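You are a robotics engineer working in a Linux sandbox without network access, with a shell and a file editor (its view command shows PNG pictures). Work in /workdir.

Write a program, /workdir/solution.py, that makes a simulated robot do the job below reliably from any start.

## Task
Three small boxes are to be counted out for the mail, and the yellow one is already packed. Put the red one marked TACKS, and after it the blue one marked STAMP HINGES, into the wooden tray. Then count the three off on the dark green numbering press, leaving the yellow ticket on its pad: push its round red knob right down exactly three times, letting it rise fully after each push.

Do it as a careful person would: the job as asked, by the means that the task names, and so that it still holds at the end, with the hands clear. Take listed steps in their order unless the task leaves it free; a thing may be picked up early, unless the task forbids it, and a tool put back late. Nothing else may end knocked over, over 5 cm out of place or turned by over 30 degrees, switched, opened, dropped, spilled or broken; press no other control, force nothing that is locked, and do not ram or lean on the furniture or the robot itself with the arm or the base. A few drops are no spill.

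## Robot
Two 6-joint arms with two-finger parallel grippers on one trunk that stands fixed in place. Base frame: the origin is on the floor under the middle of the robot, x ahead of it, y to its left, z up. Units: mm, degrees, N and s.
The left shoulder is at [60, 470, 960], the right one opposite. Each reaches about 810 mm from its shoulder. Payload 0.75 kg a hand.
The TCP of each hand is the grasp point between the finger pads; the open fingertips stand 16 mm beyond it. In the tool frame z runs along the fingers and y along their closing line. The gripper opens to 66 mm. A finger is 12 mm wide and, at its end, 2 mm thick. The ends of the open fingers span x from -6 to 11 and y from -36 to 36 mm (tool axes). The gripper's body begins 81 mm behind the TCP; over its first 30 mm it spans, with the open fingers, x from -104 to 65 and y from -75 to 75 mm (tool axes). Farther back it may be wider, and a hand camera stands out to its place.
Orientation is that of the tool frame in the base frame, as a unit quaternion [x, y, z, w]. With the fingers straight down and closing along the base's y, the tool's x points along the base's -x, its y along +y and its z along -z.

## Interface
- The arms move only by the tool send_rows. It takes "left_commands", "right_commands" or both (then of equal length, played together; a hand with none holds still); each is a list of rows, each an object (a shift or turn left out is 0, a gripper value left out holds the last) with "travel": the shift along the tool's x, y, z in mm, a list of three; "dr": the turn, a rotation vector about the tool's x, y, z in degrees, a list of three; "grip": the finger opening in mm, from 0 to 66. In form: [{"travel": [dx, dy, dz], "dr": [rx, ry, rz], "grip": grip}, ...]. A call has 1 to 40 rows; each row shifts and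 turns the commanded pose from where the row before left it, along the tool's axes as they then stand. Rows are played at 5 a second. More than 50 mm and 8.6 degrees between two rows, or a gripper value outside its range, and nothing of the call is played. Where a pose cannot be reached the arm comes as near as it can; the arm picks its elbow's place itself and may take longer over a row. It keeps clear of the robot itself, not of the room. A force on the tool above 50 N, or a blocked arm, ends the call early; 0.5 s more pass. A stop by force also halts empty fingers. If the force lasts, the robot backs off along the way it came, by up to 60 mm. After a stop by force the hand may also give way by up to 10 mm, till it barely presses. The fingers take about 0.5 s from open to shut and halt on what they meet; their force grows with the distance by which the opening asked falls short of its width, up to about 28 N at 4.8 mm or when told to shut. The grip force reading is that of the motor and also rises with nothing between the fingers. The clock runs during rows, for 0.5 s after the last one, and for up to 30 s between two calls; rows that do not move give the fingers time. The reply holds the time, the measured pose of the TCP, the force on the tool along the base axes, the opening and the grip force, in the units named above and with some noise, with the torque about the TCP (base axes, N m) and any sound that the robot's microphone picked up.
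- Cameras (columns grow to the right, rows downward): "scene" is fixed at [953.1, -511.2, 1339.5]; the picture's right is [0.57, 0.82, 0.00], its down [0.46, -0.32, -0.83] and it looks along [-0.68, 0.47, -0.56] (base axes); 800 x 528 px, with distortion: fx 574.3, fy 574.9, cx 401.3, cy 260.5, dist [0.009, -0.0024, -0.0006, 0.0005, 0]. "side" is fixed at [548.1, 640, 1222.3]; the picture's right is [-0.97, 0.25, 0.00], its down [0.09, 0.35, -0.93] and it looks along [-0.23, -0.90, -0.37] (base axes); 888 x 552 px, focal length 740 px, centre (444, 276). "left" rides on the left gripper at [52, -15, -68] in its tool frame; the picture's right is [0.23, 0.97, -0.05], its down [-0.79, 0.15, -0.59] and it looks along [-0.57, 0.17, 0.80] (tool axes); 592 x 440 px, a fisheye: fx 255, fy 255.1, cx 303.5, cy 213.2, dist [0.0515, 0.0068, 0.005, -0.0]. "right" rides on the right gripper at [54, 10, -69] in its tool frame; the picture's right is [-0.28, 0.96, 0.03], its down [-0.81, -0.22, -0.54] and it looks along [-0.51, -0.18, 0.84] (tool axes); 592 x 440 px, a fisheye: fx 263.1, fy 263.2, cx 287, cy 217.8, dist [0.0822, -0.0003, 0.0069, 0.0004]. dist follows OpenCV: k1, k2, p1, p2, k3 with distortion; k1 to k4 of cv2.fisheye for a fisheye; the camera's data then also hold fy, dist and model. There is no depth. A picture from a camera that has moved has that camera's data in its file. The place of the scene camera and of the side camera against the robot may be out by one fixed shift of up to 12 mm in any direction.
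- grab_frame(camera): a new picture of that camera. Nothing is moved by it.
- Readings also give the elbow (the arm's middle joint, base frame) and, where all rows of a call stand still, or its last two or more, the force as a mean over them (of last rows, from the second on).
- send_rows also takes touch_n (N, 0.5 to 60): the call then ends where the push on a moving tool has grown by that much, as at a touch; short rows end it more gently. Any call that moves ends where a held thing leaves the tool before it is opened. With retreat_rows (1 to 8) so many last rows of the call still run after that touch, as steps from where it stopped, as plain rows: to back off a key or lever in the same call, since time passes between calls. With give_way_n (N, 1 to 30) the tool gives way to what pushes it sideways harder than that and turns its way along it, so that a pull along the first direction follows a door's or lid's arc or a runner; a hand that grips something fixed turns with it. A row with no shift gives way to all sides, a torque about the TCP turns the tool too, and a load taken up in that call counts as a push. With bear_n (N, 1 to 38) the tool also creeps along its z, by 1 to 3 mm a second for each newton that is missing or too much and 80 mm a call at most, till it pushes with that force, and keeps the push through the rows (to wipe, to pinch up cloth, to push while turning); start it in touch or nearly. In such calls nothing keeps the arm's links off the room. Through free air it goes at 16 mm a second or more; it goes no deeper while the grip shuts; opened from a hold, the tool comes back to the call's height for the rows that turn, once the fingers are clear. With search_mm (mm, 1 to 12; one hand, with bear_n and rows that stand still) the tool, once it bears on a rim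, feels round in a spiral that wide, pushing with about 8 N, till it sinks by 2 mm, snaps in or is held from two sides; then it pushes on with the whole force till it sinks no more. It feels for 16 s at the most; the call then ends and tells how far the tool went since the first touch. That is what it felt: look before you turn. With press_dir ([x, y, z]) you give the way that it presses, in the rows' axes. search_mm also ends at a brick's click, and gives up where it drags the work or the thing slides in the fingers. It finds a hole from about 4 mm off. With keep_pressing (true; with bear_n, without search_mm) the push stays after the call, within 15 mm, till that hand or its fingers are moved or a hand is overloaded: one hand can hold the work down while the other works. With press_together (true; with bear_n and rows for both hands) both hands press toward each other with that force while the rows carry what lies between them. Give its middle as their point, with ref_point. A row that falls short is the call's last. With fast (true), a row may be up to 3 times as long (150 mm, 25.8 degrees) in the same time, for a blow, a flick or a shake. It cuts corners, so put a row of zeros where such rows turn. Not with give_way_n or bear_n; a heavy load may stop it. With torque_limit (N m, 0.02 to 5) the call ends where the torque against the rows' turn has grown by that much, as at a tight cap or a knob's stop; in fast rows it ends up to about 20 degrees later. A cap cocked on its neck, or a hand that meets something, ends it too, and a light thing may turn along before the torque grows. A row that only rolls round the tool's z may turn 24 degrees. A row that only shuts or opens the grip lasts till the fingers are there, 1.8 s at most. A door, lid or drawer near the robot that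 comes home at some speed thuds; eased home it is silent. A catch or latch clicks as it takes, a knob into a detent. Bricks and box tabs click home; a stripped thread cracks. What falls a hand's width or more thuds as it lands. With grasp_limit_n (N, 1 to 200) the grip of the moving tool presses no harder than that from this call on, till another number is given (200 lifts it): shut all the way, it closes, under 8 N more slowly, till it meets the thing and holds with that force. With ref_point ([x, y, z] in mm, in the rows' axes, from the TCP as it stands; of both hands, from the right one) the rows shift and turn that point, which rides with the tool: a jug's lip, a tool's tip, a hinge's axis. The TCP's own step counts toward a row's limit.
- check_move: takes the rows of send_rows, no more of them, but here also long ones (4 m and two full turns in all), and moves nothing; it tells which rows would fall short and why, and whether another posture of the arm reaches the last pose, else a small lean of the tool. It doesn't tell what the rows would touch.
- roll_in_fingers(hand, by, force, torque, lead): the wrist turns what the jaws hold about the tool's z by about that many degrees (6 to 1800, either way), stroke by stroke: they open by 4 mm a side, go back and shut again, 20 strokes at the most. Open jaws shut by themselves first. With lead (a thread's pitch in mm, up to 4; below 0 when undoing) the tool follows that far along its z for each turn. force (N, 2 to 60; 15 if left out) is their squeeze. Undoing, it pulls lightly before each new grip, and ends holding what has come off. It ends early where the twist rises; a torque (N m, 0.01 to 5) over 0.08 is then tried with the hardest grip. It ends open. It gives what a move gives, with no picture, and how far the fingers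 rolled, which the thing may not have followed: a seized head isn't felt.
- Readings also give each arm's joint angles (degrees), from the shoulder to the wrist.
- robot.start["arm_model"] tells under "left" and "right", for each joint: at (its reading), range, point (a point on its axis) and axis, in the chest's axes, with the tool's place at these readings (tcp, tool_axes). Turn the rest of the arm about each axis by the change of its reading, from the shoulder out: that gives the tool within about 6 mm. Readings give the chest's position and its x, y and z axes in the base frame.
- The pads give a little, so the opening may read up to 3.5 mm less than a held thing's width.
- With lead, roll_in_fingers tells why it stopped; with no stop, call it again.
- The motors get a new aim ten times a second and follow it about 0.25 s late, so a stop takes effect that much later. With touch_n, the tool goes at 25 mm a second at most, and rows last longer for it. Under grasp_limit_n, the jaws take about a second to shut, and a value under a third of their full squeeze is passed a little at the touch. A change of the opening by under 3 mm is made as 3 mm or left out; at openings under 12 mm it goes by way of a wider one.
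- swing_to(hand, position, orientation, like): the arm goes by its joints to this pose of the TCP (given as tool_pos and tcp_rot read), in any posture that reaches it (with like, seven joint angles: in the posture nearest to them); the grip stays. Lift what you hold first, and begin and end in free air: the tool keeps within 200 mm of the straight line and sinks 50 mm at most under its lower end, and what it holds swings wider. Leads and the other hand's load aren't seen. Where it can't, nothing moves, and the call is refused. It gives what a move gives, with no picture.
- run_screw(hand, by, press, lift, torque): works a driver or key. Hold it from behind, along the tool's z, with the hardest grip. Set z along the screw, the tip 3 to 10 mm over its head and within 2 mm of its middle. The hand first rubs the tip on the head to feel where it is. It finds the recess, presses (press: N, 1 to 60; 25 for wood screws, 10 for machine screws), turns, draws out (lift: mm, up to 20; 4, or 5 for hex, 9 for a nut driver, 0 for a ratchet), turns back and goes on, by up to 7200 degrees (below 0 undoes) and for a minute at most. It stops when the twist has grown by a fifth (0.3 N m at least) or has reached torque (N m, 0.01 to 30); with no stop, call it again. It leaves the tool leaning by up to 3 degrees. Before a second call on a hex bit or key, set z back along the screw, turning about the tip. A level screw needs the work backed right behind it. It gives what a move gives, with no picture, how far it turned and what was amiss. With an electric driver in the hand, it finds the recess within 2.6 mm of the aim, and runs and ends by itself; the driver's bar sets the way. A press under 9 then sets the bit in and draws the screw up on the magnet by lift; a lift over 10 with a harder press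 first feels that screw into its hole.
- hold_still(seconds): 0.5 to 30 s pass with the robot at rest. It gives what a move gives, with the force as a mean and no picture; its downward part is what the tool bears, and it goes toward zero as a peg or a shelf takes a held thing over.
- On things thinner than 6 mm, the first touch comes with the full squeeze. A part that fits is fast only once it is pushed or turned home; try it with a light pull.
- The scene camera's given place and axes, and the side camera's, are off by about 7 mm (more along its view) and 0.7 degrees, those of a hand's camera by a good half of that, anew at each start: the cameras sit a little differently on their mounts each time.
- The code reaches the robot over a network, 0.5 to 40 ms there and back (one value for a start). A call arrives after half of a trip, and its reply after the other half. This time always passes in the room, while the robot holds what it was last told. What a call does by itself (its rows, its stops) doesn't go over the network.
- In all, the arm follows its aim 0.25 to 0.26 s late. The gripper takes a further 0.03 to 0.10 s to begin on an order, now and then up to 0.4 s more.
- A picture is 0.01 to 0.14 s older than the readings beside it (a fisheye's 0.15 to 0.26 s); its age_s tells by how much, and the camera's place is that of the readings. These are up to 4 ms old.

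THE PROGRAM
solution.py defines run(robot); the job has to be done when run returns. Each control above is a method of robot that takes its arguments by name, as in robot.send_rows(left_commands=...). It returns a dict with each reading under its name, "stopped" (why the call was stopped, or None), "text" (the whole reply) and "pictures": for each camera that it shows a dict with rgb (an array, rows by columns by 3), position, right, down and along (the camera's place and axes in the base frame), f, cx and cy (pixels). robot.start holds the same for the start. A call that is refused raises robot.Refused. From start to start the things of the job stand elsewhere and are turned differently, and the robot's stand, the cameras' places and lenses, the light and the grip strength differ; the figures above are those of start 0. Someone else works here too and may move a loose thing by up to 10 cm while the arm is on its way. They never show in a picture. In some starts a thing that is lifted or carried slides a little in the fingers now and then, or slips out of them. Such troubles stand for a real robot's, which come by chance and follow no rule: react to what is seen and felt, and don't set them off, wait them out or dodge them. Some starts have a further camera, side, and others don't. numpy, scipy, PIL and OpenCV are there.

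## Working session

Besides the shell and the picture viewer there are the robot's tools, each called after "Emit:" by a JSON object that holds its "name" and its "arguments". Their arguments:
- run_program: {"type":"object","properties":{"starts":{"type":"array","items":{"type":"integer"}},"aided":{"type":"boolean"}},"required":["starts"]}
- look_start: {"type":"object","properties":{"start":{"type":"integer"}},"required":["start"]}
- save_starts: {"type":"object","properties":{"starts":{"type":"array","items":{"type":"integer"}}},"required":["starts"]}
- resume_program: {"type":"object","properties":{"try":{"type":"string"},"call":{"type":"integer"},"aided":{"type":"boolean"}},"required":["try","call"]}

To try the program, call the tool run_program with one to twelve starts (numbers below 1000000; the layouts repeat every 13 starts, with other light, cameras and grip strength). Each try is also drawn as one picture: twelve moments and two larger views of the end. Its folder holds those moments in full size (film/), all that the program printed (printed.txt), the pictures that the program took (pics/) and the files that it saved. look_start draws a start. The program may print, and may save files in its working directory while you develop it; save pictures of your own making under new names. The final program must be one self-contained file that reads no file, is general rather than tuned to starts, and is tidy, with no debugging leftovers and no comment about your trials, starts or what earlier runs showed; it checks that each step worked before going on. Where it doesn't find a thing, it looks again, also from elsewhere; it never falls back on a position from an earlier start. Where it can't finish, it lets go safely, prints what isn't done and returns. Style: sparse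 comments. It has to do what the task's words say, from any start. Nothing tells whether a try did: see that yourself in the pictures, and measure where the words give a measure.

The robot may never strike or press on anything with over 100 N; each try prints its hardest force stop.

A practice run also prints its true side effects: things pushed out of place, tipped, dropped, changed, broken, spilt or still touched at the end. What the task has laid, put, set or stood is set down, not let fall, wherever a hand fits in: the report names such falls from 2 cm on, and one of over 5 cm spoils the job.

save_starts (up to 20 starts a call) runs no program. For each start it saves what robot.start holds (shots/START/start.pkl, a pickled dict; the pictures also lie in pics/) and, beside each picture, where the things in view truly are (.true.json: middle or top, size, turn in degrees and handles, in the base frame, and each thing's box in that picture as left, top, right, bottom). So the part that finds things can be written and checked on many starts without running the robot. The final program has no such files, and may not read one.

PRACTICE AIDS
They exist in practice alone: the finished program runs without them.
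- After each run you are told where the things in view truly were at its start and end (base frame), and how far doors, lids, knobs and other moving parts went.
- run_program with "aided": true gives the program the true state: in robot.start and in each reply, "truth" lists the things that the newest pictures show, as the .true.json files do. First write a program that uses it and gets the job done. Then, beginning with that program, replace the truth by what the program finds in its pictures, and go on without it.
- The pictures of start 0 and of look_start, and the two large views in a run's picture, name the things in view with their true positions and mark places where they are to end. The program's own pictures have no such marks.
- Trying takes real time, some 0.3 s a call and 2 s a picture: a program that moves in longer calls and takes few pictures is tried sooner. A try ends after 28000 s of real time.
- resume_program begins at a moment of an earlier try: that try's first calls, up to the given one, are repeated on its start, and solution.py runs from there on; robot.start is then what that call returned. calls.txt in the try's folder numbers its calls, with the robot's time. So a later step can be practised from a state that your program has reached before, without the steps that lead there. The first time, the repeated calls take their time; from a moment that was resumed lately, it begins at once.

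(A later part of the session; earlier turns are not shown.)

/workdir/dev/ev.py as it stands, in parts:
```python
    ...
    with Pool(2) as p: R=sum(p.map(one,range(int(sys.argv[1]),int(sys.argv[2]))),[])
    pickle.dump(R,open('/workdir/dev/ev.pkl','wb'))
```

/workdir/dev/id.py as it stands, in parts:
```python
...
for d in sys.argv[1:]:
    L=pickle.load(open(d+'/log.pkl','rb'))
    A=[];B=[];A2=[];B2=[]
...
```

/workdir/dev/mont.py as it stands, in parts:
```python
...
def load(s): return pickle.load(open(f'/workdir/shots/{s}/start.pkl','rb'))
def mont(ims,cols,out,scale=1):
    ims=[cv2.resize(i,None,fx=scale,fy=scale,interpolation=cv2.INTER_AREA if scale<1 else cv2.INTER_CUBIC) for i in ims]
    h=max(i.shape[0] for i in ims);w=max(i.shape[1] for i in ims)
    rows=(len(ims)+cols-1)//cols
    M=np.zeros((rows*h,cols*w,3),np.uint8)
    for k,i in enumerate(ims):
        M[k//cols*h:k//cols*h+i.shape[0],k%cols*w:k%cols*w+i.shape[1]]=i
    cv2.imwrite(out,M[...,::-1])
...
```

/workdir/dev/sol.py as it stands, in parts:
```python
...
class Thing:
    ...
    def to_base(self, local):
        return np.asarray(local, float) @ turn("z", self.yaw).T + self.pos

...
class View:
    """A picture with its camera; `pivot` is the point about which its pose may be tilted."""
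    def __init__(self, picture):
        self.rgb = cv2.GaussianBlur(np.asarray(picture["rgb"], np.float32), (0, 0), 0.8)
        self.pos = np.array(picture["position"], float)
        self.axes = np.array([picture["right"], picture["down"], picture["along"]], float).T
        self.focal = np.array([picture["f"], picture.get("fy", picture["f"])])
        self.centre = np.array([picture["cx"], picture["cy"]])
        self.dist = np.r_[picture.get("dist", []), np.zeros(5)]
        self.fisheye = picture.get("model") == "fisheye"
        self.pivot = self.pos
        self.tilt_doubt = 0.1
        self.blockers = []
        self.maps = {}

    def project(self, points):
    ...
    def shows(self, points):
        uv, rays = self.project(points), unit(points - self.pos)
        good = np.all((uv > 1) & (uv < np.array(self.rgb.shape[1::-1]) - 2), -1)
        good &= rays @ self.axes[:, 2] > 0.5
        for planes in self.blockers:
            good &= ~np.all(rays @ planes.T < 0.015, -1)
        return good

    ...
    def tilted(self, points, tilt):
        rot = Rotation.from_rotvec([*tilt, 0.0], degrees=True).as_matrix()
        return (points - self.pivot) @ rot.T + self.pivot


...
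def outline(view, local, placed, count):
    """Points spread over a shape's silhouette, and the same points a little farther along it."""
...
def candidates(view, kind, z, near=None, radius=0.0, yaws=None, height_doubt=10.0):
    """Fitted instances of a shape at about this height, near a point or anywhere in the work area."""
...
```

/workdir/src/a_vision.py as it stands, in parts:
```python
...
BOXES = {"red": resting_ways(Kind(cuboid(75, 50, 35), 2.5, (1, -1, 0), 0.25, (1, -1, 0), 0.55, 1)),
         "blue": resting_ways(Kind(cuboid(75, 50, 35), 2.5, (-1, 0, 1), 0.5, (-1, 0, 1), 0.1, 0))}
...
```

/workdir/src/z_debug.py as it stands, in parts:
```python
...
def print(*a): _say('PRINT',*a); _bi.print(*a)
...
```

View /workdir/runs/007_start0/film.png

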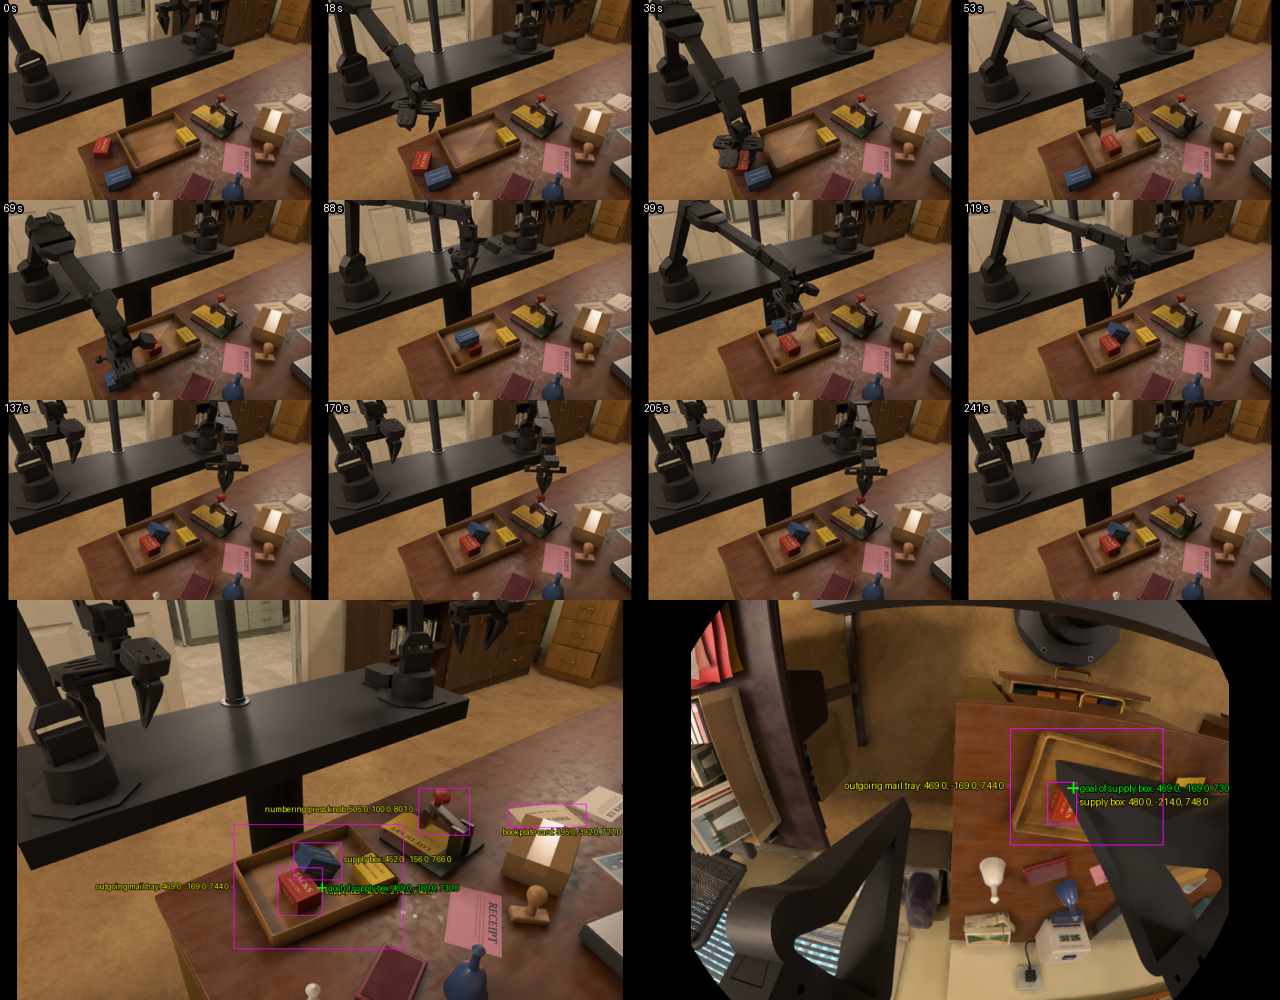

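```bash
cd /workdir && sed -n '150,$p' runs/007_start0/trace.txt | awk '/^  mv l/{split($0,a,"spare"); k=a[2]; t=$3; if(!ins)print substr($0,1,200); next} /^# step/{ins=1; print t, $0, k; next} {ins=0; print substr($0,1,260)}' | cut -c1-230 | head -150
```

```text
  mv r 113.4 1 [ 452.3 -153.   770.7] err [ 4.6  4.9 24.1] F [-7.3 -5.8 20.8] g 48.7 spare 107  
  mv r 114.1 1 [ 452.2 -153.   770.8] err [ 4.5  4.9 13.3] F [-9.9 -8.   7.5] g 48.7 spare 108  
# lower_until_touch -19.9 
  mv r 115.5 2 [ 450.1 -154.9  764.8] err [2.4 3.  7.3] F [-2.  -3.   3.6] g 65.7 spare 108  
  mv r 117.0 5 [ 442.8 -160.8  818.1] err [ -4.9  -2.9 -15.1] F [-0.5  0.1 -9.5] g 65.7 spare 104  
  mv r 117.7 1 [ 442.9 -161.   821.1] err [ -4.8  -3.1 -15.2] F [-0.7  0.1 -9.1] g 65.7 spare 104  
  mv r 118.9 3 [ 445.6 -158.6  910.2] err [ -2.1  -0.7 -16. ] F [ 0.   0.  -8.1] g 65.7 spare 82  
  mv r 120.8 7 [ 432.9 -186.1  992.8] err [  0.7   1.6 -10.8] F [ 9.1  6.  -2.2] g 65.7 spare 88  
pic 42 right
pic 43 scene
pic 44 side
# inspect_tray None <[ 466.4 -157.5  721.1] yaw 170.3 s 0.84 tilt [0.6 1.4] h 35 pic 42>{'red': '<[ 478.5 -206.7  725.2] yaw 175.2 s 0.82 tilt [ 0.5 -1.1] h 35 pic 42>', 'blue': '<[ 455.4 -145.1  729.4] yaw 82.5 s 0.86 tilt [0.9 2
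pic 45 scene
pic 46 side
pic 47 left
pic 48 right
# survey <[511.2  86.6 862.5] yaw 6.4 s 0.80 tilt [ 0. -0.] h 23 pic 46> 
  mv r 125.5 8 [ 302.1 -395.7 1055.9] err [ 2.1  3.7 -0.3] F [11.5  3.3  2.8] g 65.7 spare 217  
  mv l 128.0 10 [443.  127.1 976.4] err [-1.   4.9 -0.5] F [-14.4  12.8  -3.8] g 65.9 spare 86 [(-0.0, [571.0, 111.0, 801.0])] 
pic 49 left
  mv l 129.7 2 [444.6 124.8 976.8] err [ 0.6  2.6 -0.1] F [-15.6  15.7  -6.2] g 0.0 spare 84 [(-0.0, [571.0, 111.0, 801.0])] 
  mv l 130.8 3 [515.1  95.9 920.6] err [-4.4 -0.9 -1.8] F [-19.4  15.4  -1.1] g 0.0 spare 60 [(-0.0, [571.0, 111.0, 801.0])] 
pic 50 left
# sight_knob <[528.3 104.4 850.3] yaw 5.5 s 0.89 tilt [-0.  0.] h 23 pic 50> 
  mv l 132.0 3 [532.3 102.9 884.3] err [ 1.3 -4.1  3.9] F [ 2.8 -3.5  5.7] g 0.0 spare 64 [(-0.0, [571.0, 111.0, 801.0])] 
  mv l 132.8 1 [530.8 110.1 872.7] err [ 5.4 -0.2 -7.7] F [ 21.7 -14.6   2.6] g 0.0 spare 70 [(-0.0, [569.0, 111.0, 801.0])] 
  mv l 133.7 2 [526.1 108.8 876.1] err [  4.8   2.5 -15.9] F [ 17.9 -10.4  -2.1] g 0.0 spare 70 [(-0.0, [569.0, 111.0, 801.0])] 
  mv l 134.4 1 [520.6 105.9 879.6] err [ -1.3   2.3 -20.6] F [-7.1  5.5 -7.4] g 0.0 spare 68 [(-0.0, [569.0, 111.0, 801.0])] 
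  mv l 135.2 1 [525.1 103.6 890.7] err [ -2.8  -0.  -14.2] F [-12.7   9.6  -4.1] g 0.0 spare 63 [(-0.0, [569.0, 111.0, 801.0])] 
pic 51 left
# sight_knob <[518.3 108.2 861.2] yaw 5.5 s 0.84 tilt [-0.  0.] h 23 pic 51> 
  mv l 136.1 2 [518.9 108.4 882. ] err [ -0.7  -1.4 -22.9] F [ 21.9 -17.3  -0.2] g 0.0 spare 70 [(-0.0, [569.0, 111.0, 801.0])] 
  mv l 136.9 1 [518.1 109.1 891.1] err [  0.7  -2.1 -22.5] F [ 18.3 -15.5  -3.4] g 0.0 spare 70 [(-0.0, [569.0, 111.0, 801.0])] 
pic 52 left
# sight_knob <[516.  108.4 860.4] yaw 5.5 s 0.83 tilt [-0.  0.] h 23 pic 52> 
  mv l 137.7 1 [514.  112.1 892.1] err [  0.1   0.  -21.5] F [ 22.5 -16.9  -0.7] g 0.0 spare 73 [(-0.0, [569.0, 111.0, 801.0])] 
  mv l 138.4 1 [513.5 111.7 891.6] err [ -0.9   1.8 -22. ] F [10.7 -6.7 -5.1] g 0.0 spare 74 [(-0.0, [569.0, 111.0, 801.0])] 
  mv l 139.1 1 [514.1 109.9 894.2] err [ -1.3   1.8 -19.4] F [-7.6  7.4 -6.9] g 0.0 spare 73 [(-0.0, [569.0, 111.0, 801.0])] 
pic 53 left
# sight_knob <[517.2 106.4 860. ] yaw 5.5 s 0.82 tilt [-0.  0.] h 23 pic 53> 
  mv l 139.9 1 [516.6 107.9 895.4] err [ 1.2 -0.2 -9.2] F [11.7 -9.4  1.8] g 0.0 spare 73 [(-0.0, [569.0, 111.0, 801.0])] 
  mv l 140.7 1 [516.7 107.8 893.4] err [ 1.6 -0.4 -6.2] F [10.3 -6.7  3. ] g 0.0 spare 74 [(-0.0, [569.0, 111.0, 801.0])] 
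140.7 # step 2.0 depth -17.3 sq 3.0 stray [ 0.1 -0.2] F [10.3 -6.7  3. ]  74 [(-0.0, [569.0, 111.0, 801.0])] 
141.4 # step 5.7 depth -11.6 sq 2.3 stray [-1.5  0.4] F [11.9 -9.8  3.3]  77 [(-0.0, [569.0, 111.0, 801.0])] 
142.1 # step -0.3 depth -11.9 sq 7.6 stray [-0.8  0. ] F [-4.5  4.   2.6]  77 [(-0.0, [569.0, 111.0, 801.0])] 
142.9 # step 6.2 depth -5.7 sq 6.4 stray [-1.8  0.8] F [ 9.6 -6.2  3.6]  80 [(-0.0, [569.0, 111.0, 801.0])] 
143.6 # step 0.2 depth -5.5 sq 11.2 stray [-1.2  0.3] F [-3.9  2.9  4.5]  80 [(-0.0, [569.0, 111.0, 801.0])] 
144.3 # step 1.2 depth 1.2 sq 15.1 stray [0.3 0.6] F [15.6 -9.4 12.1]  83 [(-0.0, [569.0, 111.0, 801.0])] 
145.1 # step -0.1 depth 1.1 sq 20.1 stray [0.2 0.7] F [ 19.4 -13.5  12.3]  87 [(-0.0, [569.0, 111.0, 801.0])] 
145.8 # step -0.0 depth 1.1 sq 25.2 stray [0.2 0.8] F [ 19.2 -11.9  14.9]  89 [(-0.0, [569.0, 111.0, 801.0])] 
146.5 # step 0.9 depth 2.0 sq 29.3 stray [0.3 0.7] F [ 19.4 -11.8  16.2]  92 [(0.8, [569.0, 111.0, 801.0])] 
147.2 # step 1.5 depth 3.4 sq 32.8 stray [0.6 0.6] F [15.3 -8.8 19.7]  94 [(2.2, [569.0, 111.0, 801.0])] 
148.0 # step 2.6 depth 6.0 sq 35.2 stray [0.7 0.7] F [16.8 -8.7 20.9]  97 [(4.6, [569.0, 111.0, 801.0])] 
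148.7 # step 2.8 depth 8.8 sq 37.4 stray [0.6 0.9] F [17.2 -7.6 21.9]  101 [(7.1, [569.0, 111.0, 801.0])] 
149.4 # step 2.7 depth 11.5 sq 39.8 stray [0.6 1.1] F [14.7 -6.5 22.8]  104 [(9.4, [569.0, 111.0, 801.0])] 
150.2 # step 2.6 depth 14.1 sq 42.2 stray [0.7 0.9] F [15.5 -6.  24.6]  106 [(11.7, [569.0, 111.0, 801.0])] 
150.9 # step 3.5 depth 17.6 sq 43.7 stray [0.7 1.2] F [16.  -6.8 24.8]  109 [(14.5, [569.0, 111.0, 801.0])] 
151.7 # step 2.8 depth 20.4 sq 45.9 stray [0.8 1. ] F [13.6 -4.  27.4]  111 [(16.7, [569.0, 111.0, 801.0])] 
152.4 # step 0.3 depth 20.6 sq 50.6 stray [1.7 0.4] F [13.5 -3.9 31.6]  112 [(16.8, [569.0, 110.0, 801.0])] 
153.1 # step -0.1 depth 20.6 sq 55.7 stray [1.7 0.5] F [16.  -5.  33.2]  115 [(16.8, [569.0, 110.0, 801.0])] 
153.8 # step 0.1 depth 20.6 sq 60.6 stray [1.9 0.6] F [15.  -4.3 37.3]  117 [(16.8, [569.0, 110.0, 801.0])] 
# push None depth 20.6 sq 60.6 F 40 top [517.2 106.4 865.5] start [518.2 106.2 879.3]
  mv l 154.8 2 [500.4 107.6 862.8] err [17.6 -5.4 43.2] F [-11.8  14.8  23.7] g 0.0 spare 114 [(15.3, [569.0, 110.0, 801.0])] 
154.8 # step -2.2 depth 18.5 sq 52.8 stray [0.8 0.2] F [-11.8  14.8  23.7]  114 [(15.3, [569.0, 110.0, 801.0])] 
155.7 # step -5.1 depth 13.4 sq 47.8 stray [0.3 0.1] F [-11.7  12.8  19.4]  109 [(11.2, [569.0, 110.0, 801.0])] 
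156.7 # step -4.9 depth 8.6 sq 42.7 stray [-0.4  0. ] F [-13.   12.8  17.8]  104 [(6.8, [569.0, 110.0, 801.0])] 
157.6 # step -4.3 depth 4.3 sq 36.9 stray [-0.7 -0.2] F [-11.2   9.7  14. ]  98 [(3.0, [569.0, 110.0, 801.0])] 
158.5 # step -3.1 depth 1.2 sq 30.1 stray [-1.1 -0.3] F [-11.8   9.3  10.7]  91 [(-0.0, [569.0, 110.0, 801.0])] 
159.4 # step -0.0 depth 1.1 sq 20.1 stray [-1.5 -0.4] F [-15.1  12.    5.4]  87 [(-0.0, [569.0, 110.0, 801.0])] 
160.4 # step 0.2 depth 1.3 sq 10.0 stray [-2.1  0.4] F [-18.5  14.1  -0.5]  83 [(-0.0, [569.0, 110.0, 801.0])] 
161.3 # step -7.4 depth -6.1 sq 7.3 stray [-1.3 -1.6] F [-20.8  14.7  -0.9]  77 [(-0.0, [569.0, 110.0, 801.0])] 
pic 54 left
# sight_knob <[516.  107.  860.3] yaw 5.5 s 0.87 tilt [-0.  0.] h 23 pic 54> 
  mv l 164.2 3 [516.6 107.3 889.9] err [ 0.2 -2.  -0.5] F [ 8.4 -6.5  4.2] g 0.0 spare 76 [(-0.0, [569.0, 110.0, 801.0])] 
  mv l 164.9 1 [515.1 108.7 885.8] err [ 0.6 -1.8 -4.6] F [10.5 -7.3  3.8] g 0.0 spare 78 [(-0.0, [569.0, 110.0, 801.0])] 
pic 55 left
# sight_knob <[516.2 108.  856.1] yaw 5.5 s 0.80 tilt [-0.  0.] h 23 pic 55> 
  mv l 165.7 1 [515.4 108.5 884.8] err [ 0.9 -2.  -0.6] F [ 5.6 -5.3  4.3] g 0.0 spare 79 [(-0.0, [569.0, 110.0, 801.0])] 
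  mv l 166.4 1 [514.9 108.9 881.6] err [ 0.8 -1.7  1.2] F [ 7.5 -6.4  5.4] g 0.0 spare 81 [(-0.0, [569.0, 110.0, 801.0])] 
166.4 # step 3.2 depth -9.4 sq 1.8 stray [-0.4  0.4] F [ 7.5 -6.4  5.4]  81 [(-0.0, [569.0, 110.0, 801.0])] 
167.2 # step 1.0 depth -8.4 sq 5.8 stray [ 0.5 -0.1] F [ 4.8 -3.6  5.5]  81 [(-0.0, [569.0, 110.0, 801.0])] 
167.9 # step 0.4 depth -8.0 sq 10.5 stray [ 0.9 -0.1] F [12.9 -9.3 14. ]  84 [(-0.0, [569.0, 110.0, 801.0])] 
168.6 # step -0.0 depth -8.1 sq 15.5 stray [0.9 0. ] F [12.6 -9.9 15.9]  86 [(-0.0, [569.0, 110.0, 801.0])] 
169.4 # step -0.0 depth -8.1 sq 20.5 stray [1.  0.1] F [12.9 -9.6 18.6]  88 [(-0.0, [569.0, 110.0, 801.0])] 
170.1 # step -0.1 depth -8.2 sq 25.7 stray [0.8 0.3] F [12.1 -7.6 20.7]  91 [(0.0, [569.0, 110.0, 801.0])] 
170.8 # step 1.7 depth -6.6 sq 29.0 stray [-0.2  0.1] F [11.7 -6.6 22.1]  94 [(1.3, [569.0, 110.0, 801.0])] 
171.6 # step 0.9 depth -5.7 sq 33.1 stray [-0.3 -0.7] F [ 9.2 -6.1 25.7]  94 [(2.2, [570.0, 110.0, 801.0])] 
172.3 # step 3.3 depth -2.4 sq 34.8 stray [-2.8 -1.9] F [ 9.8 -7.4 27.4]  97 [(5.4, [571.0, 109.0, 801.0])] 
173.0 # step 0.7 depth -1.7 sq 39.2 stray [-2.  -2.8] F [ 6.2 -5.6 27.5]  98 [(5.8, [572.0, 108.0, 801.0])] 
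173.8 # step 5.2 depth 3.5 sq 39.0 stray [-1.4 -3. ] F [ 8.1 -9.  28.5]  101 [(10.4, [573.0, 108.0, 801.0])] 
174.7 # step 5.9 depth 9.3 sq 38.1 stray [ 0.1 -2.9] F [ 13.7 -10.5  27.6]  106 [(15.4, [573.0, 108.0, 801.0])] 
175.4 # step 2.0 depth 11.3 sq 41.1 stray [ 0.3 -2.7] F [ 16.9 -10.5  28. ]  109 [(16.8, [573.0, 108.0, 801.0])] 
176.2 # step 0.1 depth 11.4 sq 46.0 stray [ 0.6 -2.7] F [14.2 -8.8 33.1]  110 [(16.8, [573.0, 108.0, 801.0])] 
176.9 # step -0.0 depth 11.3 sq 51.1 stray [ 0.7 -2.6] F [14.7 -8.  35. ]  112 [(16.8, [573.0, 108.0, 801.0])] 
177.6 # step 0.1 depth 11.4 sq 56.0 stray [ 0.8 -2.5] F [13.6 -5.6 40.3]  114 [(16.8, [573.0, 107.0, 801.0])] 
178.4 # step 0.1 depth 11.5 sq 61.0 stray [ 1.2 -2.8] F [14.1 -5.9 41.7]  116 [(16.8, [574.0, 107.0, 801.0])] 
179.1 # step -0.2 depth 11.3 sq 66.1 stray [ 1.8 -3.7] F [14.3 -6.2 46.1]  118 [(16.8, [574.0, 106.0, 801.0])] 
PRINT press: stopped in row 1 (left hand): the force on the tool passed its limit at 54 N (the readings are from after the stop); the commanded pose is now the measured one
  mv l 181.0 2 [505.4 107.5 896.1] err [ -6.2   3.4 -38.1] F [-1.8  2.4 -9.2] g 0.0 spare 107 [(-0.0, [575.0, 106.0, 801.0])] {'stops so far': '1, the hardest at 54 N'}
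  mv l 181.7 1 [506.6 106.  916.5] err [ -5.    1.9 -37.7] F [-1.9  1.4 -9.7] g 0.0 spare 100 [(-0.0, [575.0, 106.0, 801.0])] {'stops so far': '1, the hardest at 54 N'}
  mv l 182.4 1 [507.  105.4 921.8] err [ -4.6   1.3 -38.1] F [  0.2   2.2 -10.4] g 0.0 spare 97 [(-0.0, [575.0, 106.0, 801.0])] {'stops so far': '1, the hardest at 54 N'}
  mv l 184.0 2 [506.9 104.8 923. ] err [ -4.7   0.7 -36.9] F [ 1.6 -1.  -8.1] g 65.9 spare 97 [(-0.0, [575.0, 106.0, 801.0])] {'stops so far': '1, the hardest at 54 N'}
pic 56 scene
pic 57 side
pic 58 left
pic 59 right
# survey <[515.9  91.8 862.3] yaw 7.0 s 0.78 tilt [ 0. -0.] h 23 pic 57> 
  mv l 186.6 3 [444.6 128.  944. ] err [ -3.7   1.3 -32.6] F [-1.1  1.9 -9.5] g 65.9 spare 85 [(-0.0, [575.0, 106.0, 801.0])] {'stops so far': '1, the hardest at 54 N'}
pic 60 left
  mv l 188.0 2 [444.1 128.3 944.9] err [ -4.2   1.6 -31.7] F [ 4.3 -2.7 -6.3] g 0.0 spare 85 [(-0.0, [575.0, 106.0, 801.0])] {'stops so far': '1, the hardest at 54 N'}
  mv l 189.3 3 [502.6 107.2 909.8] err [ -9.3   0.1 -14.9] F [-19.5  14.9  -1.6] g 0.0 spare 61 [(-0.0, [575.0, 106.0, 801.0])] {'stops so far': '1, the hardest at 54 N'}
pic 61 left
# sight_knob <[523.8 102.1 857.1] yaw 7.5 s 0.80 tilt [-0. -0.] h 23 pic 61> 
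  mv l 190.5 3 [523.1 102.  879.8] err [-9.5 -0.6 -7.5] F [-21.2  14.3   6. ] g 0.0 spare 51 [(-0.0, [578.0, 105.0, 801.0])] {'stops so far': '1, the hardest at 54 N'}
pic 62 left
# sight_knob <[527.  100.8 858. ] yaw 7.5 s 0.75 tilt [-0.  0.] h 23 pic 62> 
  mv l 191.3 1 [528.  100.4 880. ] err [-7.7 -2.2 -7.3] F [-23.6  17.    2.4] g 0.0 spare 48 [(-0.0, [580.0, 104.0, 801.0])] {'stops so far': '1, the hardest at 54 N'}
  mv l 192.1 1 [528.2 100.4 880. ] err [-5.8 -3.3 -7.3] F [ 4.6 -4.6  9.8] g 0.0 spare 48 [(-0.0, [580.0, 104.0, 801.0])] {'stops so far': '1, the hardest at 54 N'}
  mv l 192.8 1 [529.1 100.6 879.6] err [-3.  -4.2 -7.7] F [ 20.9 -16.7  13.1] g 0.0 spare 49 [(-0.0, [580.0, 104.0, 801.0])] {'stops so far': '1, the hardest at 54 N'}
  mv l 193.5 1 [527.9 101.9 879.7] err [-1.4 -3.8 -7.6] F [ 23.3 -19.1  11.6] g 0.0 spare 51 [(-0.0, [578.0, 105.0, 801.0])] {'stops so far': '1, the hardest at 54 N'}
pic 63 left
# sight_knob <[526.7 101.2 858. ] yaw 7.5 s 0.77 tilt [-0. -0.] h 23 pic 63> 
  mv l 194.3 1 [527.9 102.  879.6] err [-1.4 -3.7 -2.7] F [ 19.5 -15.5  14.3] g 0.0 spare 53 [(-0.0, [578.0, 105.0, 801.0])] {'stops so far': '1, the hardest at 54 N'}
  mv l 195.1 1 [527.9 102.  879.6] err [-1.1 -3.9  2.3] F [ 16.5 -13.1  17.8] g 0.0 spare 53 [(-0.0, [578.0, 105.0, 801.0])] {'stops so far': '1, the hardest at 54 N'}
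195.1 # step -0.0 depth -5.3 sq 5.0 stray [ 0. -0.] F [ 16.5 -13.1  17.8]  53 [(-0.0, [578.0, 105.0, 801.0])] {'stops so far': '1, the hardest at 54 N'}
195.8 # step 0.7 depth 0.7 sq 9.3 stray [-0.4  0.1] F [ 22.  -16.   17.1]  58 [(0.8, [578.0, 105.0, 801.0])] {'stops so far': '1, the hardest at 54 N'}
196.5 # step 1.6 depth 2.3 sq 12.7 stray [-0.   0.3] F [ 20.6 -16.1  18.6]  61 [(2.3, [578.0, 105.0, 801.0])] {'stops so far': '1, the hardest at 54 N'}
197.2 # step 2.3 depth 4.5 sq 15.5 stray [-0.1  0.6] F [ 20.8 -14.   20.4]  65 [(4.5, [578.0, 105.0, 801.0])] {'stops so far': '1, the hardest at 54 N'}
198.0 # step 2.3 depth 6.8 sq 18.2 stray [0.  0.6] F [ 20.9 -15.2  21. ]  68 [(6.6, [578.0, 105.0, 801.0])] {'stops so far': '1, the hardest at 54 N'}
198.7 # step 2.0 depth 8.8 sq 21.2 stray [0.2 0.8] F [ 20.3 -14.2  22. ]  71 [(8.5, [578.0, 105.0, 801.0])] {'stops so far': '1, the hardest at 54 N'}
199.4 # step 3.2 depth 12.0 sq 23.0 stray [0.2 1. ] F [ 20.9 -13.7  23.4]  73 [(11.1, [578.0, 105.0, 801.0])] {'stops so far': '1, the hardest at 54 N'}
200.2 # step 2.8 depth 14.8 sq 25.2 stray [0.5 0.9] F [ 20.  -12.5  25.9]  76 [(13.5, [578.0, 105.0, 801.0])] {'stops so far': '1, the hardest at 54 N'}
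200.9 # step 2.9 depth 17.7 sq 27.3 stray [0.5 1.2] F [ 20.8 -13.2  26.3]  79 [(16.0, [578.0, 105.0, 801.0])] {'stops so far': '1, the hardest at 54 N'}
201.7 # step 1.0 depth 18.7 sq 31.3 stray [0.5 1. ] F [ 20.2 -10.9  28.7]  80 [(16.8, [578.0, 105.0, 801.0])] {'stops so far': '1, the hardest at 54 N'}
202.4 # step -0.0 depth 18.7 sq 36.3 stray [0.5 1.1] F [ 21.1 -12.7  31.7]  83 [(16.8, [578.0, 105.0, 801.0])] {'stops so far': '1, the hardest at 54 N'}
# push None depth 18.7 sq 36.3 F 40 top [526.7 101.2 863.4] start [528.9 101.  863.4]
  mv l 203.3 2 [514.6 102.2 866.2] err [ 8.  -4.4 28.9] F [-12.6  11.6  20.2] g 0.0 spare 79 [(12.5, [578.0, 105.0, 801.0])] {'stops so far': '1, the hardest at 54 N'}
203.3 # step -5.4 depth 13.3 sq 31.7 stray [-0.4  1.2] F [-12.6  11.6  20.2]  79 [(12.5, [578.0, 105.0, 801.0])] {'stops so far': '1, the hardest at 54 N'}
204.2 # step -5.4 depth 7.9 sq 27.1 stray [-0.5  0.7] F [-15.4  12.3  18.9]  72 [(7.7, [578.0, 105.0, 801.0])] {'stops so far': '1, the hardest at 54 N'}
205.2 # step -5.1 depth 2.8 sq 22.2 stray [-0.8  0.4] F [-16.1  12.8  16.6]  66 [(2.9, [578.0, 105.0, 801.0])] {'stops so far': '1, the hardest at 54 N'}
206.1 # step -2.9 depth -0.0 sq 15.1 stray [-1.1  0.2] F [-13.4   9.7  12.8]  60 [(0.2, [578.0, 105.0, 801.0])] {'stops so far': '1, the hardest at 54 N'}
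207.0 # step -0.2 depth -0.2 sq 5.2 stray [-1.4  0.5] F [-14.8   9.5   6.5]  57 [(-0.0, [577.0, 105.0, 801.0])] {'stops so far': '1, the hardest at 54 N'}
208.0 # step -0.1 depth -0.3 sq -4.7 stray [-2.1  1.3] F [-18.7  13.8   2.1]  52 [(-0.0, [577.0, 105.0, 801.0])] {'stops so far': '1, the hardest at 54 N'}
208.9 # step -0.8 depth -1.1 sq -13.9 stray [-3.7  3.9] F [-22.   15.8  -2.9]  50 [(-0.0, [577.0, 106.0, 801.0])] {'stops so far': '1, the hardest at 54 N'}
209.8 # step -6.2 depth -7.3 sq -17.7 stray [-3.6  3.8] F [-18.6  14.2  -4.3]  48 [(-0.0, [577.0, 106.0, 801.0])] {'stops so far': '1, the hardest at 54 N'}
pic 64 left
# sight_knob <[523.8 101.2 860.2] yaw 7.5 s 0.88 tilt [0. 0.] h 23 pic 64> 
  mv l 213.4 4 [526.9 100.6 881. ] err [-3.   0.3 -9.4] F [ 5.5 -3.5  7.1] g 0.0 spare 48 [(-0.0, [577.0, 106.0, 801.0])] {'stops so far': '1, the hardest at 54 N'}
  mv l 214.2 1 [526.5 100.8 879.5] err [  0.   -0.5 -10.9] F [ 21.7 -16.4  10.8] g 0.0 spare 50 [(-0.0, [577.0, 106.0, 801.0])] {'stops so far': '1, the hardest at 54 N'}
  mv l 214.9 1 [524.9 101.9 879.5] err [  1.4  -0.2 -10.9] F [ 24.9 -18.    9.6] g 0.0 spare 53 [(-0.0, [576.0, 106.0, 801.0])] {'stops so far': '1, the hardest at 54 N'}
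```

```bash
cd /workdir && cat dev/mont.py && sed -n 1,60p dev/ev.py && cat > dev/lg.py <<'E'
import sys,pickle,cv2,numpy as np,glob
sys.path.insert(0,'/workdir/dev')
import sol as S
from mont import mont
np.set_printoptions(precision=1,suppress=True,linewidth=200)
def run(n): return sorted(glob.glob(f'/workdir/runs/{n}*'))[-1]
_c={}
def log(n):
    if n not in _c: _c[n]=pickle.load(open(run(n)+'/log.pkl','rb'))
    return _c[n]
def view(n,i):
    e=log(n)[i]; p=dict(e['pic']); p['rgb']=cv2.imdecode(p['rgb'],1)
    v=S.View(p); v.pos=e['pos']; v.pivot=e['pivot']; v.tilt_doubt=e['doubt']; v.blockers=e['blockers']; v.raw=p['rgb']; v.e=e
    return v
def show(v,things,scale=1.0,crop=None,label=None,gain=1.0):
    im=cv2.resize(np.clip(v.raw*gain,0,255).astype(np.uint8),None,fx=scale,fy=scale,interpolation=cv2.INTER_CUBIC)
    c=None
    for t in things:
        if t is None: continue
        tl=t.tilt if t.tilt is not None else np.zeros(2)
        P=v.tilted(t.to_base(t.kind.points),tl); pts,_=S.outline(v,P,P,90)
        uv=(v.project(pts)+.5)*scale-.5
        if c is None: c=uv.mean(0)
        for u,ok in zip(uv,v.shows(pts)): cv2.circle(im,tuple(int(round(x)) for x in u),1,(0,255,0) if ok else (255,0,255),-1)
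        cv2.putText(im,f'{t.score:.2f}',tuple(int(x) for x in uv.mean(0)),0,.45,(255,255,255),1)
    if crop is not None:
        if c is None: c=np.array(im.shape[1::-1])/2
        im=cv2.getRectSubPix(im,crop,tuple(float(round(x)) for x in c))
    if label: cv2.putText(im,label,(4,14),0,.5,(255,255,0),1)
    return im
E
cat > /tmp/a.py <<'E'
import sys; sys.path.insert(0,'dev')
from lg import *
ims=[]
for i,p in [(49,[520,100,860]),(50,[528.3,104.4,850.3]),(51,[518.3,108.2,861.2]),(53,[517.2,106.4,860]),(54,[516,107,860.3]),(55,[516.2,108,856.1])]:
    v=view('007',i)
    t=S.candidates(v,S.KNOB,p[2],np.array(p),35,[5.5],15.)[0]
    print(i,t.pos,t.score)
    ims.append(show(v,[t],2.5,(400,400),str(i),1.5))
print([t for t in v.e['truth'] if 'press' in t['name']])
mont(ims,3,'view/m.png')
E
export OMP_NUM_THREADS=1; python3 /tmp/a.py
```

```text
import pickle,sys,cv2,numpy as np
def load(s): return pickle.load(open(f'/workdir/shots/{s}/start.pkl','rb'))
def mont(ims,cols,out,scale=1):
    ims=[cv2.resize(i,None,fx=scale,fy=scale,interpolation=cv2.INTER_AREA if scale<1 else cv2.INTER_CUBIC) for i in ims]
    h=max(i.shape[0] for i in ims);w=max(i.shape[1] for i in ims)
    rows=(len(ims)+cols-1)//cols
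    M=np.zeros((rows*h,cols*w,3),np.uint8)
    for k,i in enumerate(ims):
        M[k//cols*h:k//cols*h+i.shape[0],k%cols*w:k%cols*w+i.shape[1]]=i
    cv2.imwrite(out,M[...,::-1])
if __name__=='__main__':
    cam=sys.argv[1]; ss=[int(x) for x in sys.argv[4:]]
    ims=[]
    for s in ss:
        i=load(s)['pictures'][cam]['rgb'].copy()
        cv2.putText(i,str(s),(10,30),0,1,(255,255,0),2); ims.append(i)
    mont(ims,int(sys.argv[2]),'/workdir/view/m.png',float(sys.argv[3]))
import sys,json,pickle,time
sys.path.insert(0,'/workdir/src')
from a_vision import *
from mont import load,mont
from multiprocessing import Pool
cv2.setNumThreads(1)
def truth(s):
    T={}
    for c in('scene','side','left','right'):
        for t in json.load(open(f'/workdir/shots/{s}/pics/000_{c}.true.json'))['things']:
            if 'centre' in t and t['name']!='supply box': T[t['name']]=t
    B=[t for t in json.load(open(f'/workdir/shots/{s}/pics/000_scene.true.json'))['things'] if t['name']=='supply box']
    assert len(B)==3,s
    f=lambda t,i=0:(np.r_[t['centre'][:2],t['foot_top_z'][i]],t['yaw'])
    return {'red':f(B[0]),'blue':f(B[1]),'yellow':f(B[2],1),'tray':f(T['outgoing mail tray']),'ticket':f(T['lot ticket'],1),'knob':(np.array(T['numbering press knob']['handles'][0]),T['lot ticket']['yaw']+180)}
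def mkview(d,c):
    v=View(d['pictures'][c])
    if c in('left','right'):
        R=Rotation.from_quat(d[c+'_tcp_rot']).as_matrix();t=np.array(d[c+'_tool_pos']);w=d[c+'_grip_width']
        sh,q=mount_shift(v,-np.sqrt(v.rgb[...,0]),t,R,w);v.cal=(sh,q)
        v.pos=v.pos+R@sh;v.pivot=t;v.tilt_doubt=3
        for h in finger_hulls(w): v.hide_behind(h@R.T+t)
    return v
def draw(im,t,col,z=1,off=(0,0)):
    v=t.view;P=v.tilted(t.to_base(t.kind.points),t.tilt);p,_=outline(v,P,P,100)
    cv2.polylines(im,[np.round(((v.project(p)-off+.5)*z-.5)*16).astype(np.int32)],True,col,1,cv2.LINE_AA,4)
KS={'red':(BOXES['red'][0],0),'blue':(BOXES['blue'][0],0),'yellow':(YELLOW_BOX,39),'tray':(TRAY,0),'ticket':(TICKET,14),'knob':(KNOB,136)}
def one(s):
    d=load(s);T=truth(s);out=[]
    for c in d['pictures']:
        v=mkview(d,c)
        for n,(k,dz) in KS.items():
            t0=time.time();C=candidates(v,k,730+dz,yaws=[0.] if n=='knob' else None)
            out.append((s,c,n,T[n],float(v.shows(Thing(k,*T[n]).to_base(k.points)).mean()),[(t.pos,t.yaw,t.score,t.shown,t.tilt,top_colours(t,.5 if n=='knob' else .8).astype(np.float16)) for t in C],time.time()-t0,getattr(v,'cal',None)))
    return out
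if __name__=='__main__':
    with Pool(2) as p: R=sum(p.map(one,range(int(sys.argv[1]),int(sys.argv[2]))),[])
    pickle.dump(R,open('/workdir/dev/ev.pkl','wb'))
49 [521.8  95.  850.9] 0.8762950115617143
50 [528.3 104.4 850.3] 0.8880366342969084
51 [518.3 108.2 861.2] 0.837891356619113
53 [517.2 106.4 860.1] 0.8191588935755032
54 [516.  107.  860.3] 0.8753559680911621
55 [516.2 108.  856.1] 0.7993345495068088
[{'name': 'numbering press knob', 'centre': [503.0, 103.0, 801.0], 'handles': [[516.0, 105.0, 862.0]], 'moves': 'turns', 'axis': [0.1, -0.99, 0.0], 'pivot': [569.0, 110.0, 801.0], 'now': -0.0, 'shut_open': [0.0, 18.0]}, {'name': 'numbering press', 'centre': [507.0, 104.0, 769.0], 'size': [152.0, 165.0, 86.0], 'yaw': -84.0, 'tilt': 0, 'foot_top_z': [726.0, 812.0]}]
```

View /workdir/view/m.png

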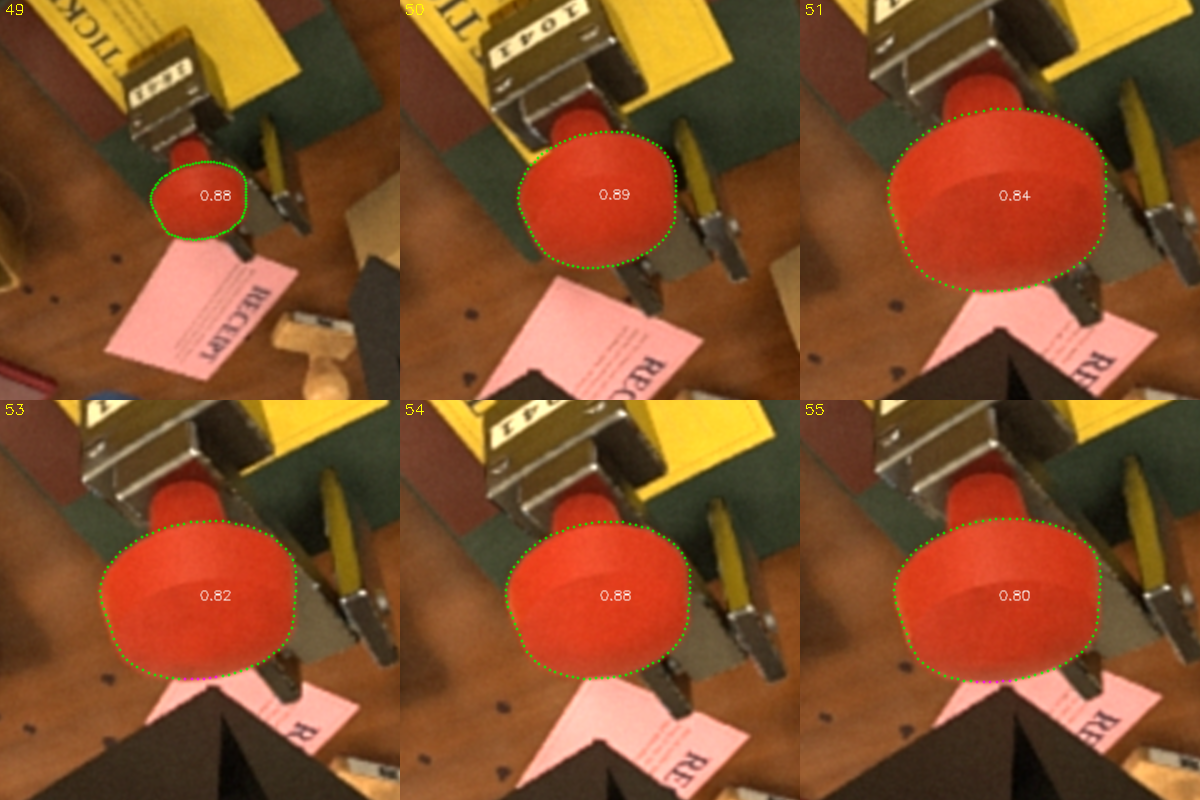

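```bash
cd /workdir && cat > /tmp/a.py <<'E'
import sys; sys.path.insert(0,'dev')
from lg import *
ims=[]
for i in (21,42):
    v=view('007',i)
    c=np.array([467,-160,724.])
    T=[S.candidates(v,k,z,c,140)[0] for k,z in((S.TRAY,724),(S.YELLOW_BOX,728),(S.BOXES['red'][0],728),(S.BOXES['blue'][0],728)) if S.candidates(v,k,z,c,140)]
    for t in T: print(i,t.pos,t.yaw,t.score,t.tilt)
    ims.append(show(v,T,2.2,(620,560),str(i),1.5))
print([t for t in v.e['truth'] if 'box' in t['name'] or 'tray' in t['name']], v.e['pic'].get('age_s'))
mont(ims,2,'view/m.png')
E
export OMP_NUM_THREADS=1; python3 /tmp/a.py
cat > /tmp/b.py <<'E'
import json,numpy as np
for s in range(39):
    T={}
    for c in('scene','side','left','right'):
        for t in json.load(open(f'/workdir/shots/{s}/pics/000_{c}.true.json'))['things']:
            if 'centre' in t: T[t['name'],tuple(t['centre'])]=t
    T=list(T.values())
    tray=[t for t in T if 'tray' in t['name'] and 'mail' in t['name']][0]; z=tray['foot_top_z'][0]
    kn=[t for t in T if t['name']=='numbering press knob'][0]['handles'][0]
    B=[t for t in T if t['name']=='supply box'][:2]
    d=lambda a,b:np.hypot(a[0]-b[0],a[1]-b[1])
    tall=[t for t in T if 'foot_top_z' in t and t['foot_top_z'][1]>z+85 and 'press' not in t['name'] and abs(t['foot_top_z'][0]-z)<30]
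    nb=min([(round(d(t['centre'],b['centre'])-max(t['size'][:2])/2),t['name'],t['foot_top_z'][1]-z) for t in tall for b in B],default=None)
    nt=min([(round(d(t['centre'],tray['centre'])-max(t['size'][:2])/2),t['name'],t['foot_top_z'][1]-z) for t in tall],default=None)
    if s<13 or (nb and nb[0]<200) or (nt and nt[0]<250): print(s,round(d(kn,tray['centre'])),nb,nt)
E
python3 /tmp/b.py
```

```text
21 [ 464.  -156.4  721.8] 171.99140505195362 0.7670464857961683 [0.8 1. ]
21 [512.8 -71.9 738.1] 170.76418223169438 0.949520837126737 [ 0.9 -1.4]
21 [ 474.3 -184.1  725.4] 173.97587012394976 0.9857628245674728 [-3.1 -0.5]
42 [ 466.  -157.6  721. ] 170.34481504963225 0.8354286389343244 [0.6 1.3]
42 [516.6 -75.1 738.1] 168.71064943987633 0.9360498565488081 [ 0.4 -1.3]
42 [ 466.6 -206.5  723.9] 175.1794509179097 0.8231877578585163 [ 0.5 -1.4]
42 [ 459.2 -146.5  730.1] 82.56544694140192 0.8611051198729147 [0.9 2.4]
[{'name': 'supply box', 'centre': [480.0, -214.0, 748.0], 'size': [75.0, 50.0, 35.0], 'yaw': -4.0, 'tilt': 0, 'foot_top_z': [730.0, 765.0]}, {'name': 'outgoing mail tray', 'top': [469.0, -169.0, 730.0], 'size': [188.0, 248.0], 'yaw': 173.0}, {'name': 'supply box', 'centre': [452.0, -156.0, 766.0], 'size': [75.0, 50.0, 35.0], 'yaw': 82.0, 'tilt': 35, 'foot_top_z': [730.0, 802.0]}, {'name': 'outgoing mail tray', 'centre': [469.0, -169.0, 744.0], 'size': [200.0, 260.0, 35.0], 'yaw': 173.0, 'tilt': 0, 'foot_top_z': [726.0, 761.0]}, {'name': 'supply box', 'centre': [525.0, -80.0, 748.0], 'size': [75.0, 50.0, 35.0], 'yaw': 173.0, 'tilt': 0, 'foot_top_z': [730.0, 765.0]}] 0.181
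0 279 None None
1 252 None None
2 288 None None
3 270 None None
4 265 None None
5 280 None None
6 232 (151, 'book', 235.0) (309, 'book', 235.0)
7 254 None None
8 250 (635, 'cassette case', 109.0) (416, 'cassette case', 109.0)
9 249 None None
10 277 None None
11 267 None None
12 227 None None
13 279 (128, 'china bell', 106.0) (246, 'china bell', 106.0)
19 232 (150, 'book', 235.0) (309, 'book', 235.0)
21 249 (134, 'greeting card pack', 128.0) (415, 'greeting card pack', 128.0)
24 267 (125, 'china bell', 100.0) (292, 'china bell', 100.0)
26 279 (128, 'china bell', 106.0) (246, 'china bell', 106.0)
30 264 (133, 'boxed video tape', 190.0) (259, 'boxed video tape', 190.0)
32 232 (150, 'book', 235.0) (309, 'book', 235.0)
37 267 (125, 'china bell', 100.0) (292, 'china bell', 100.0)
```

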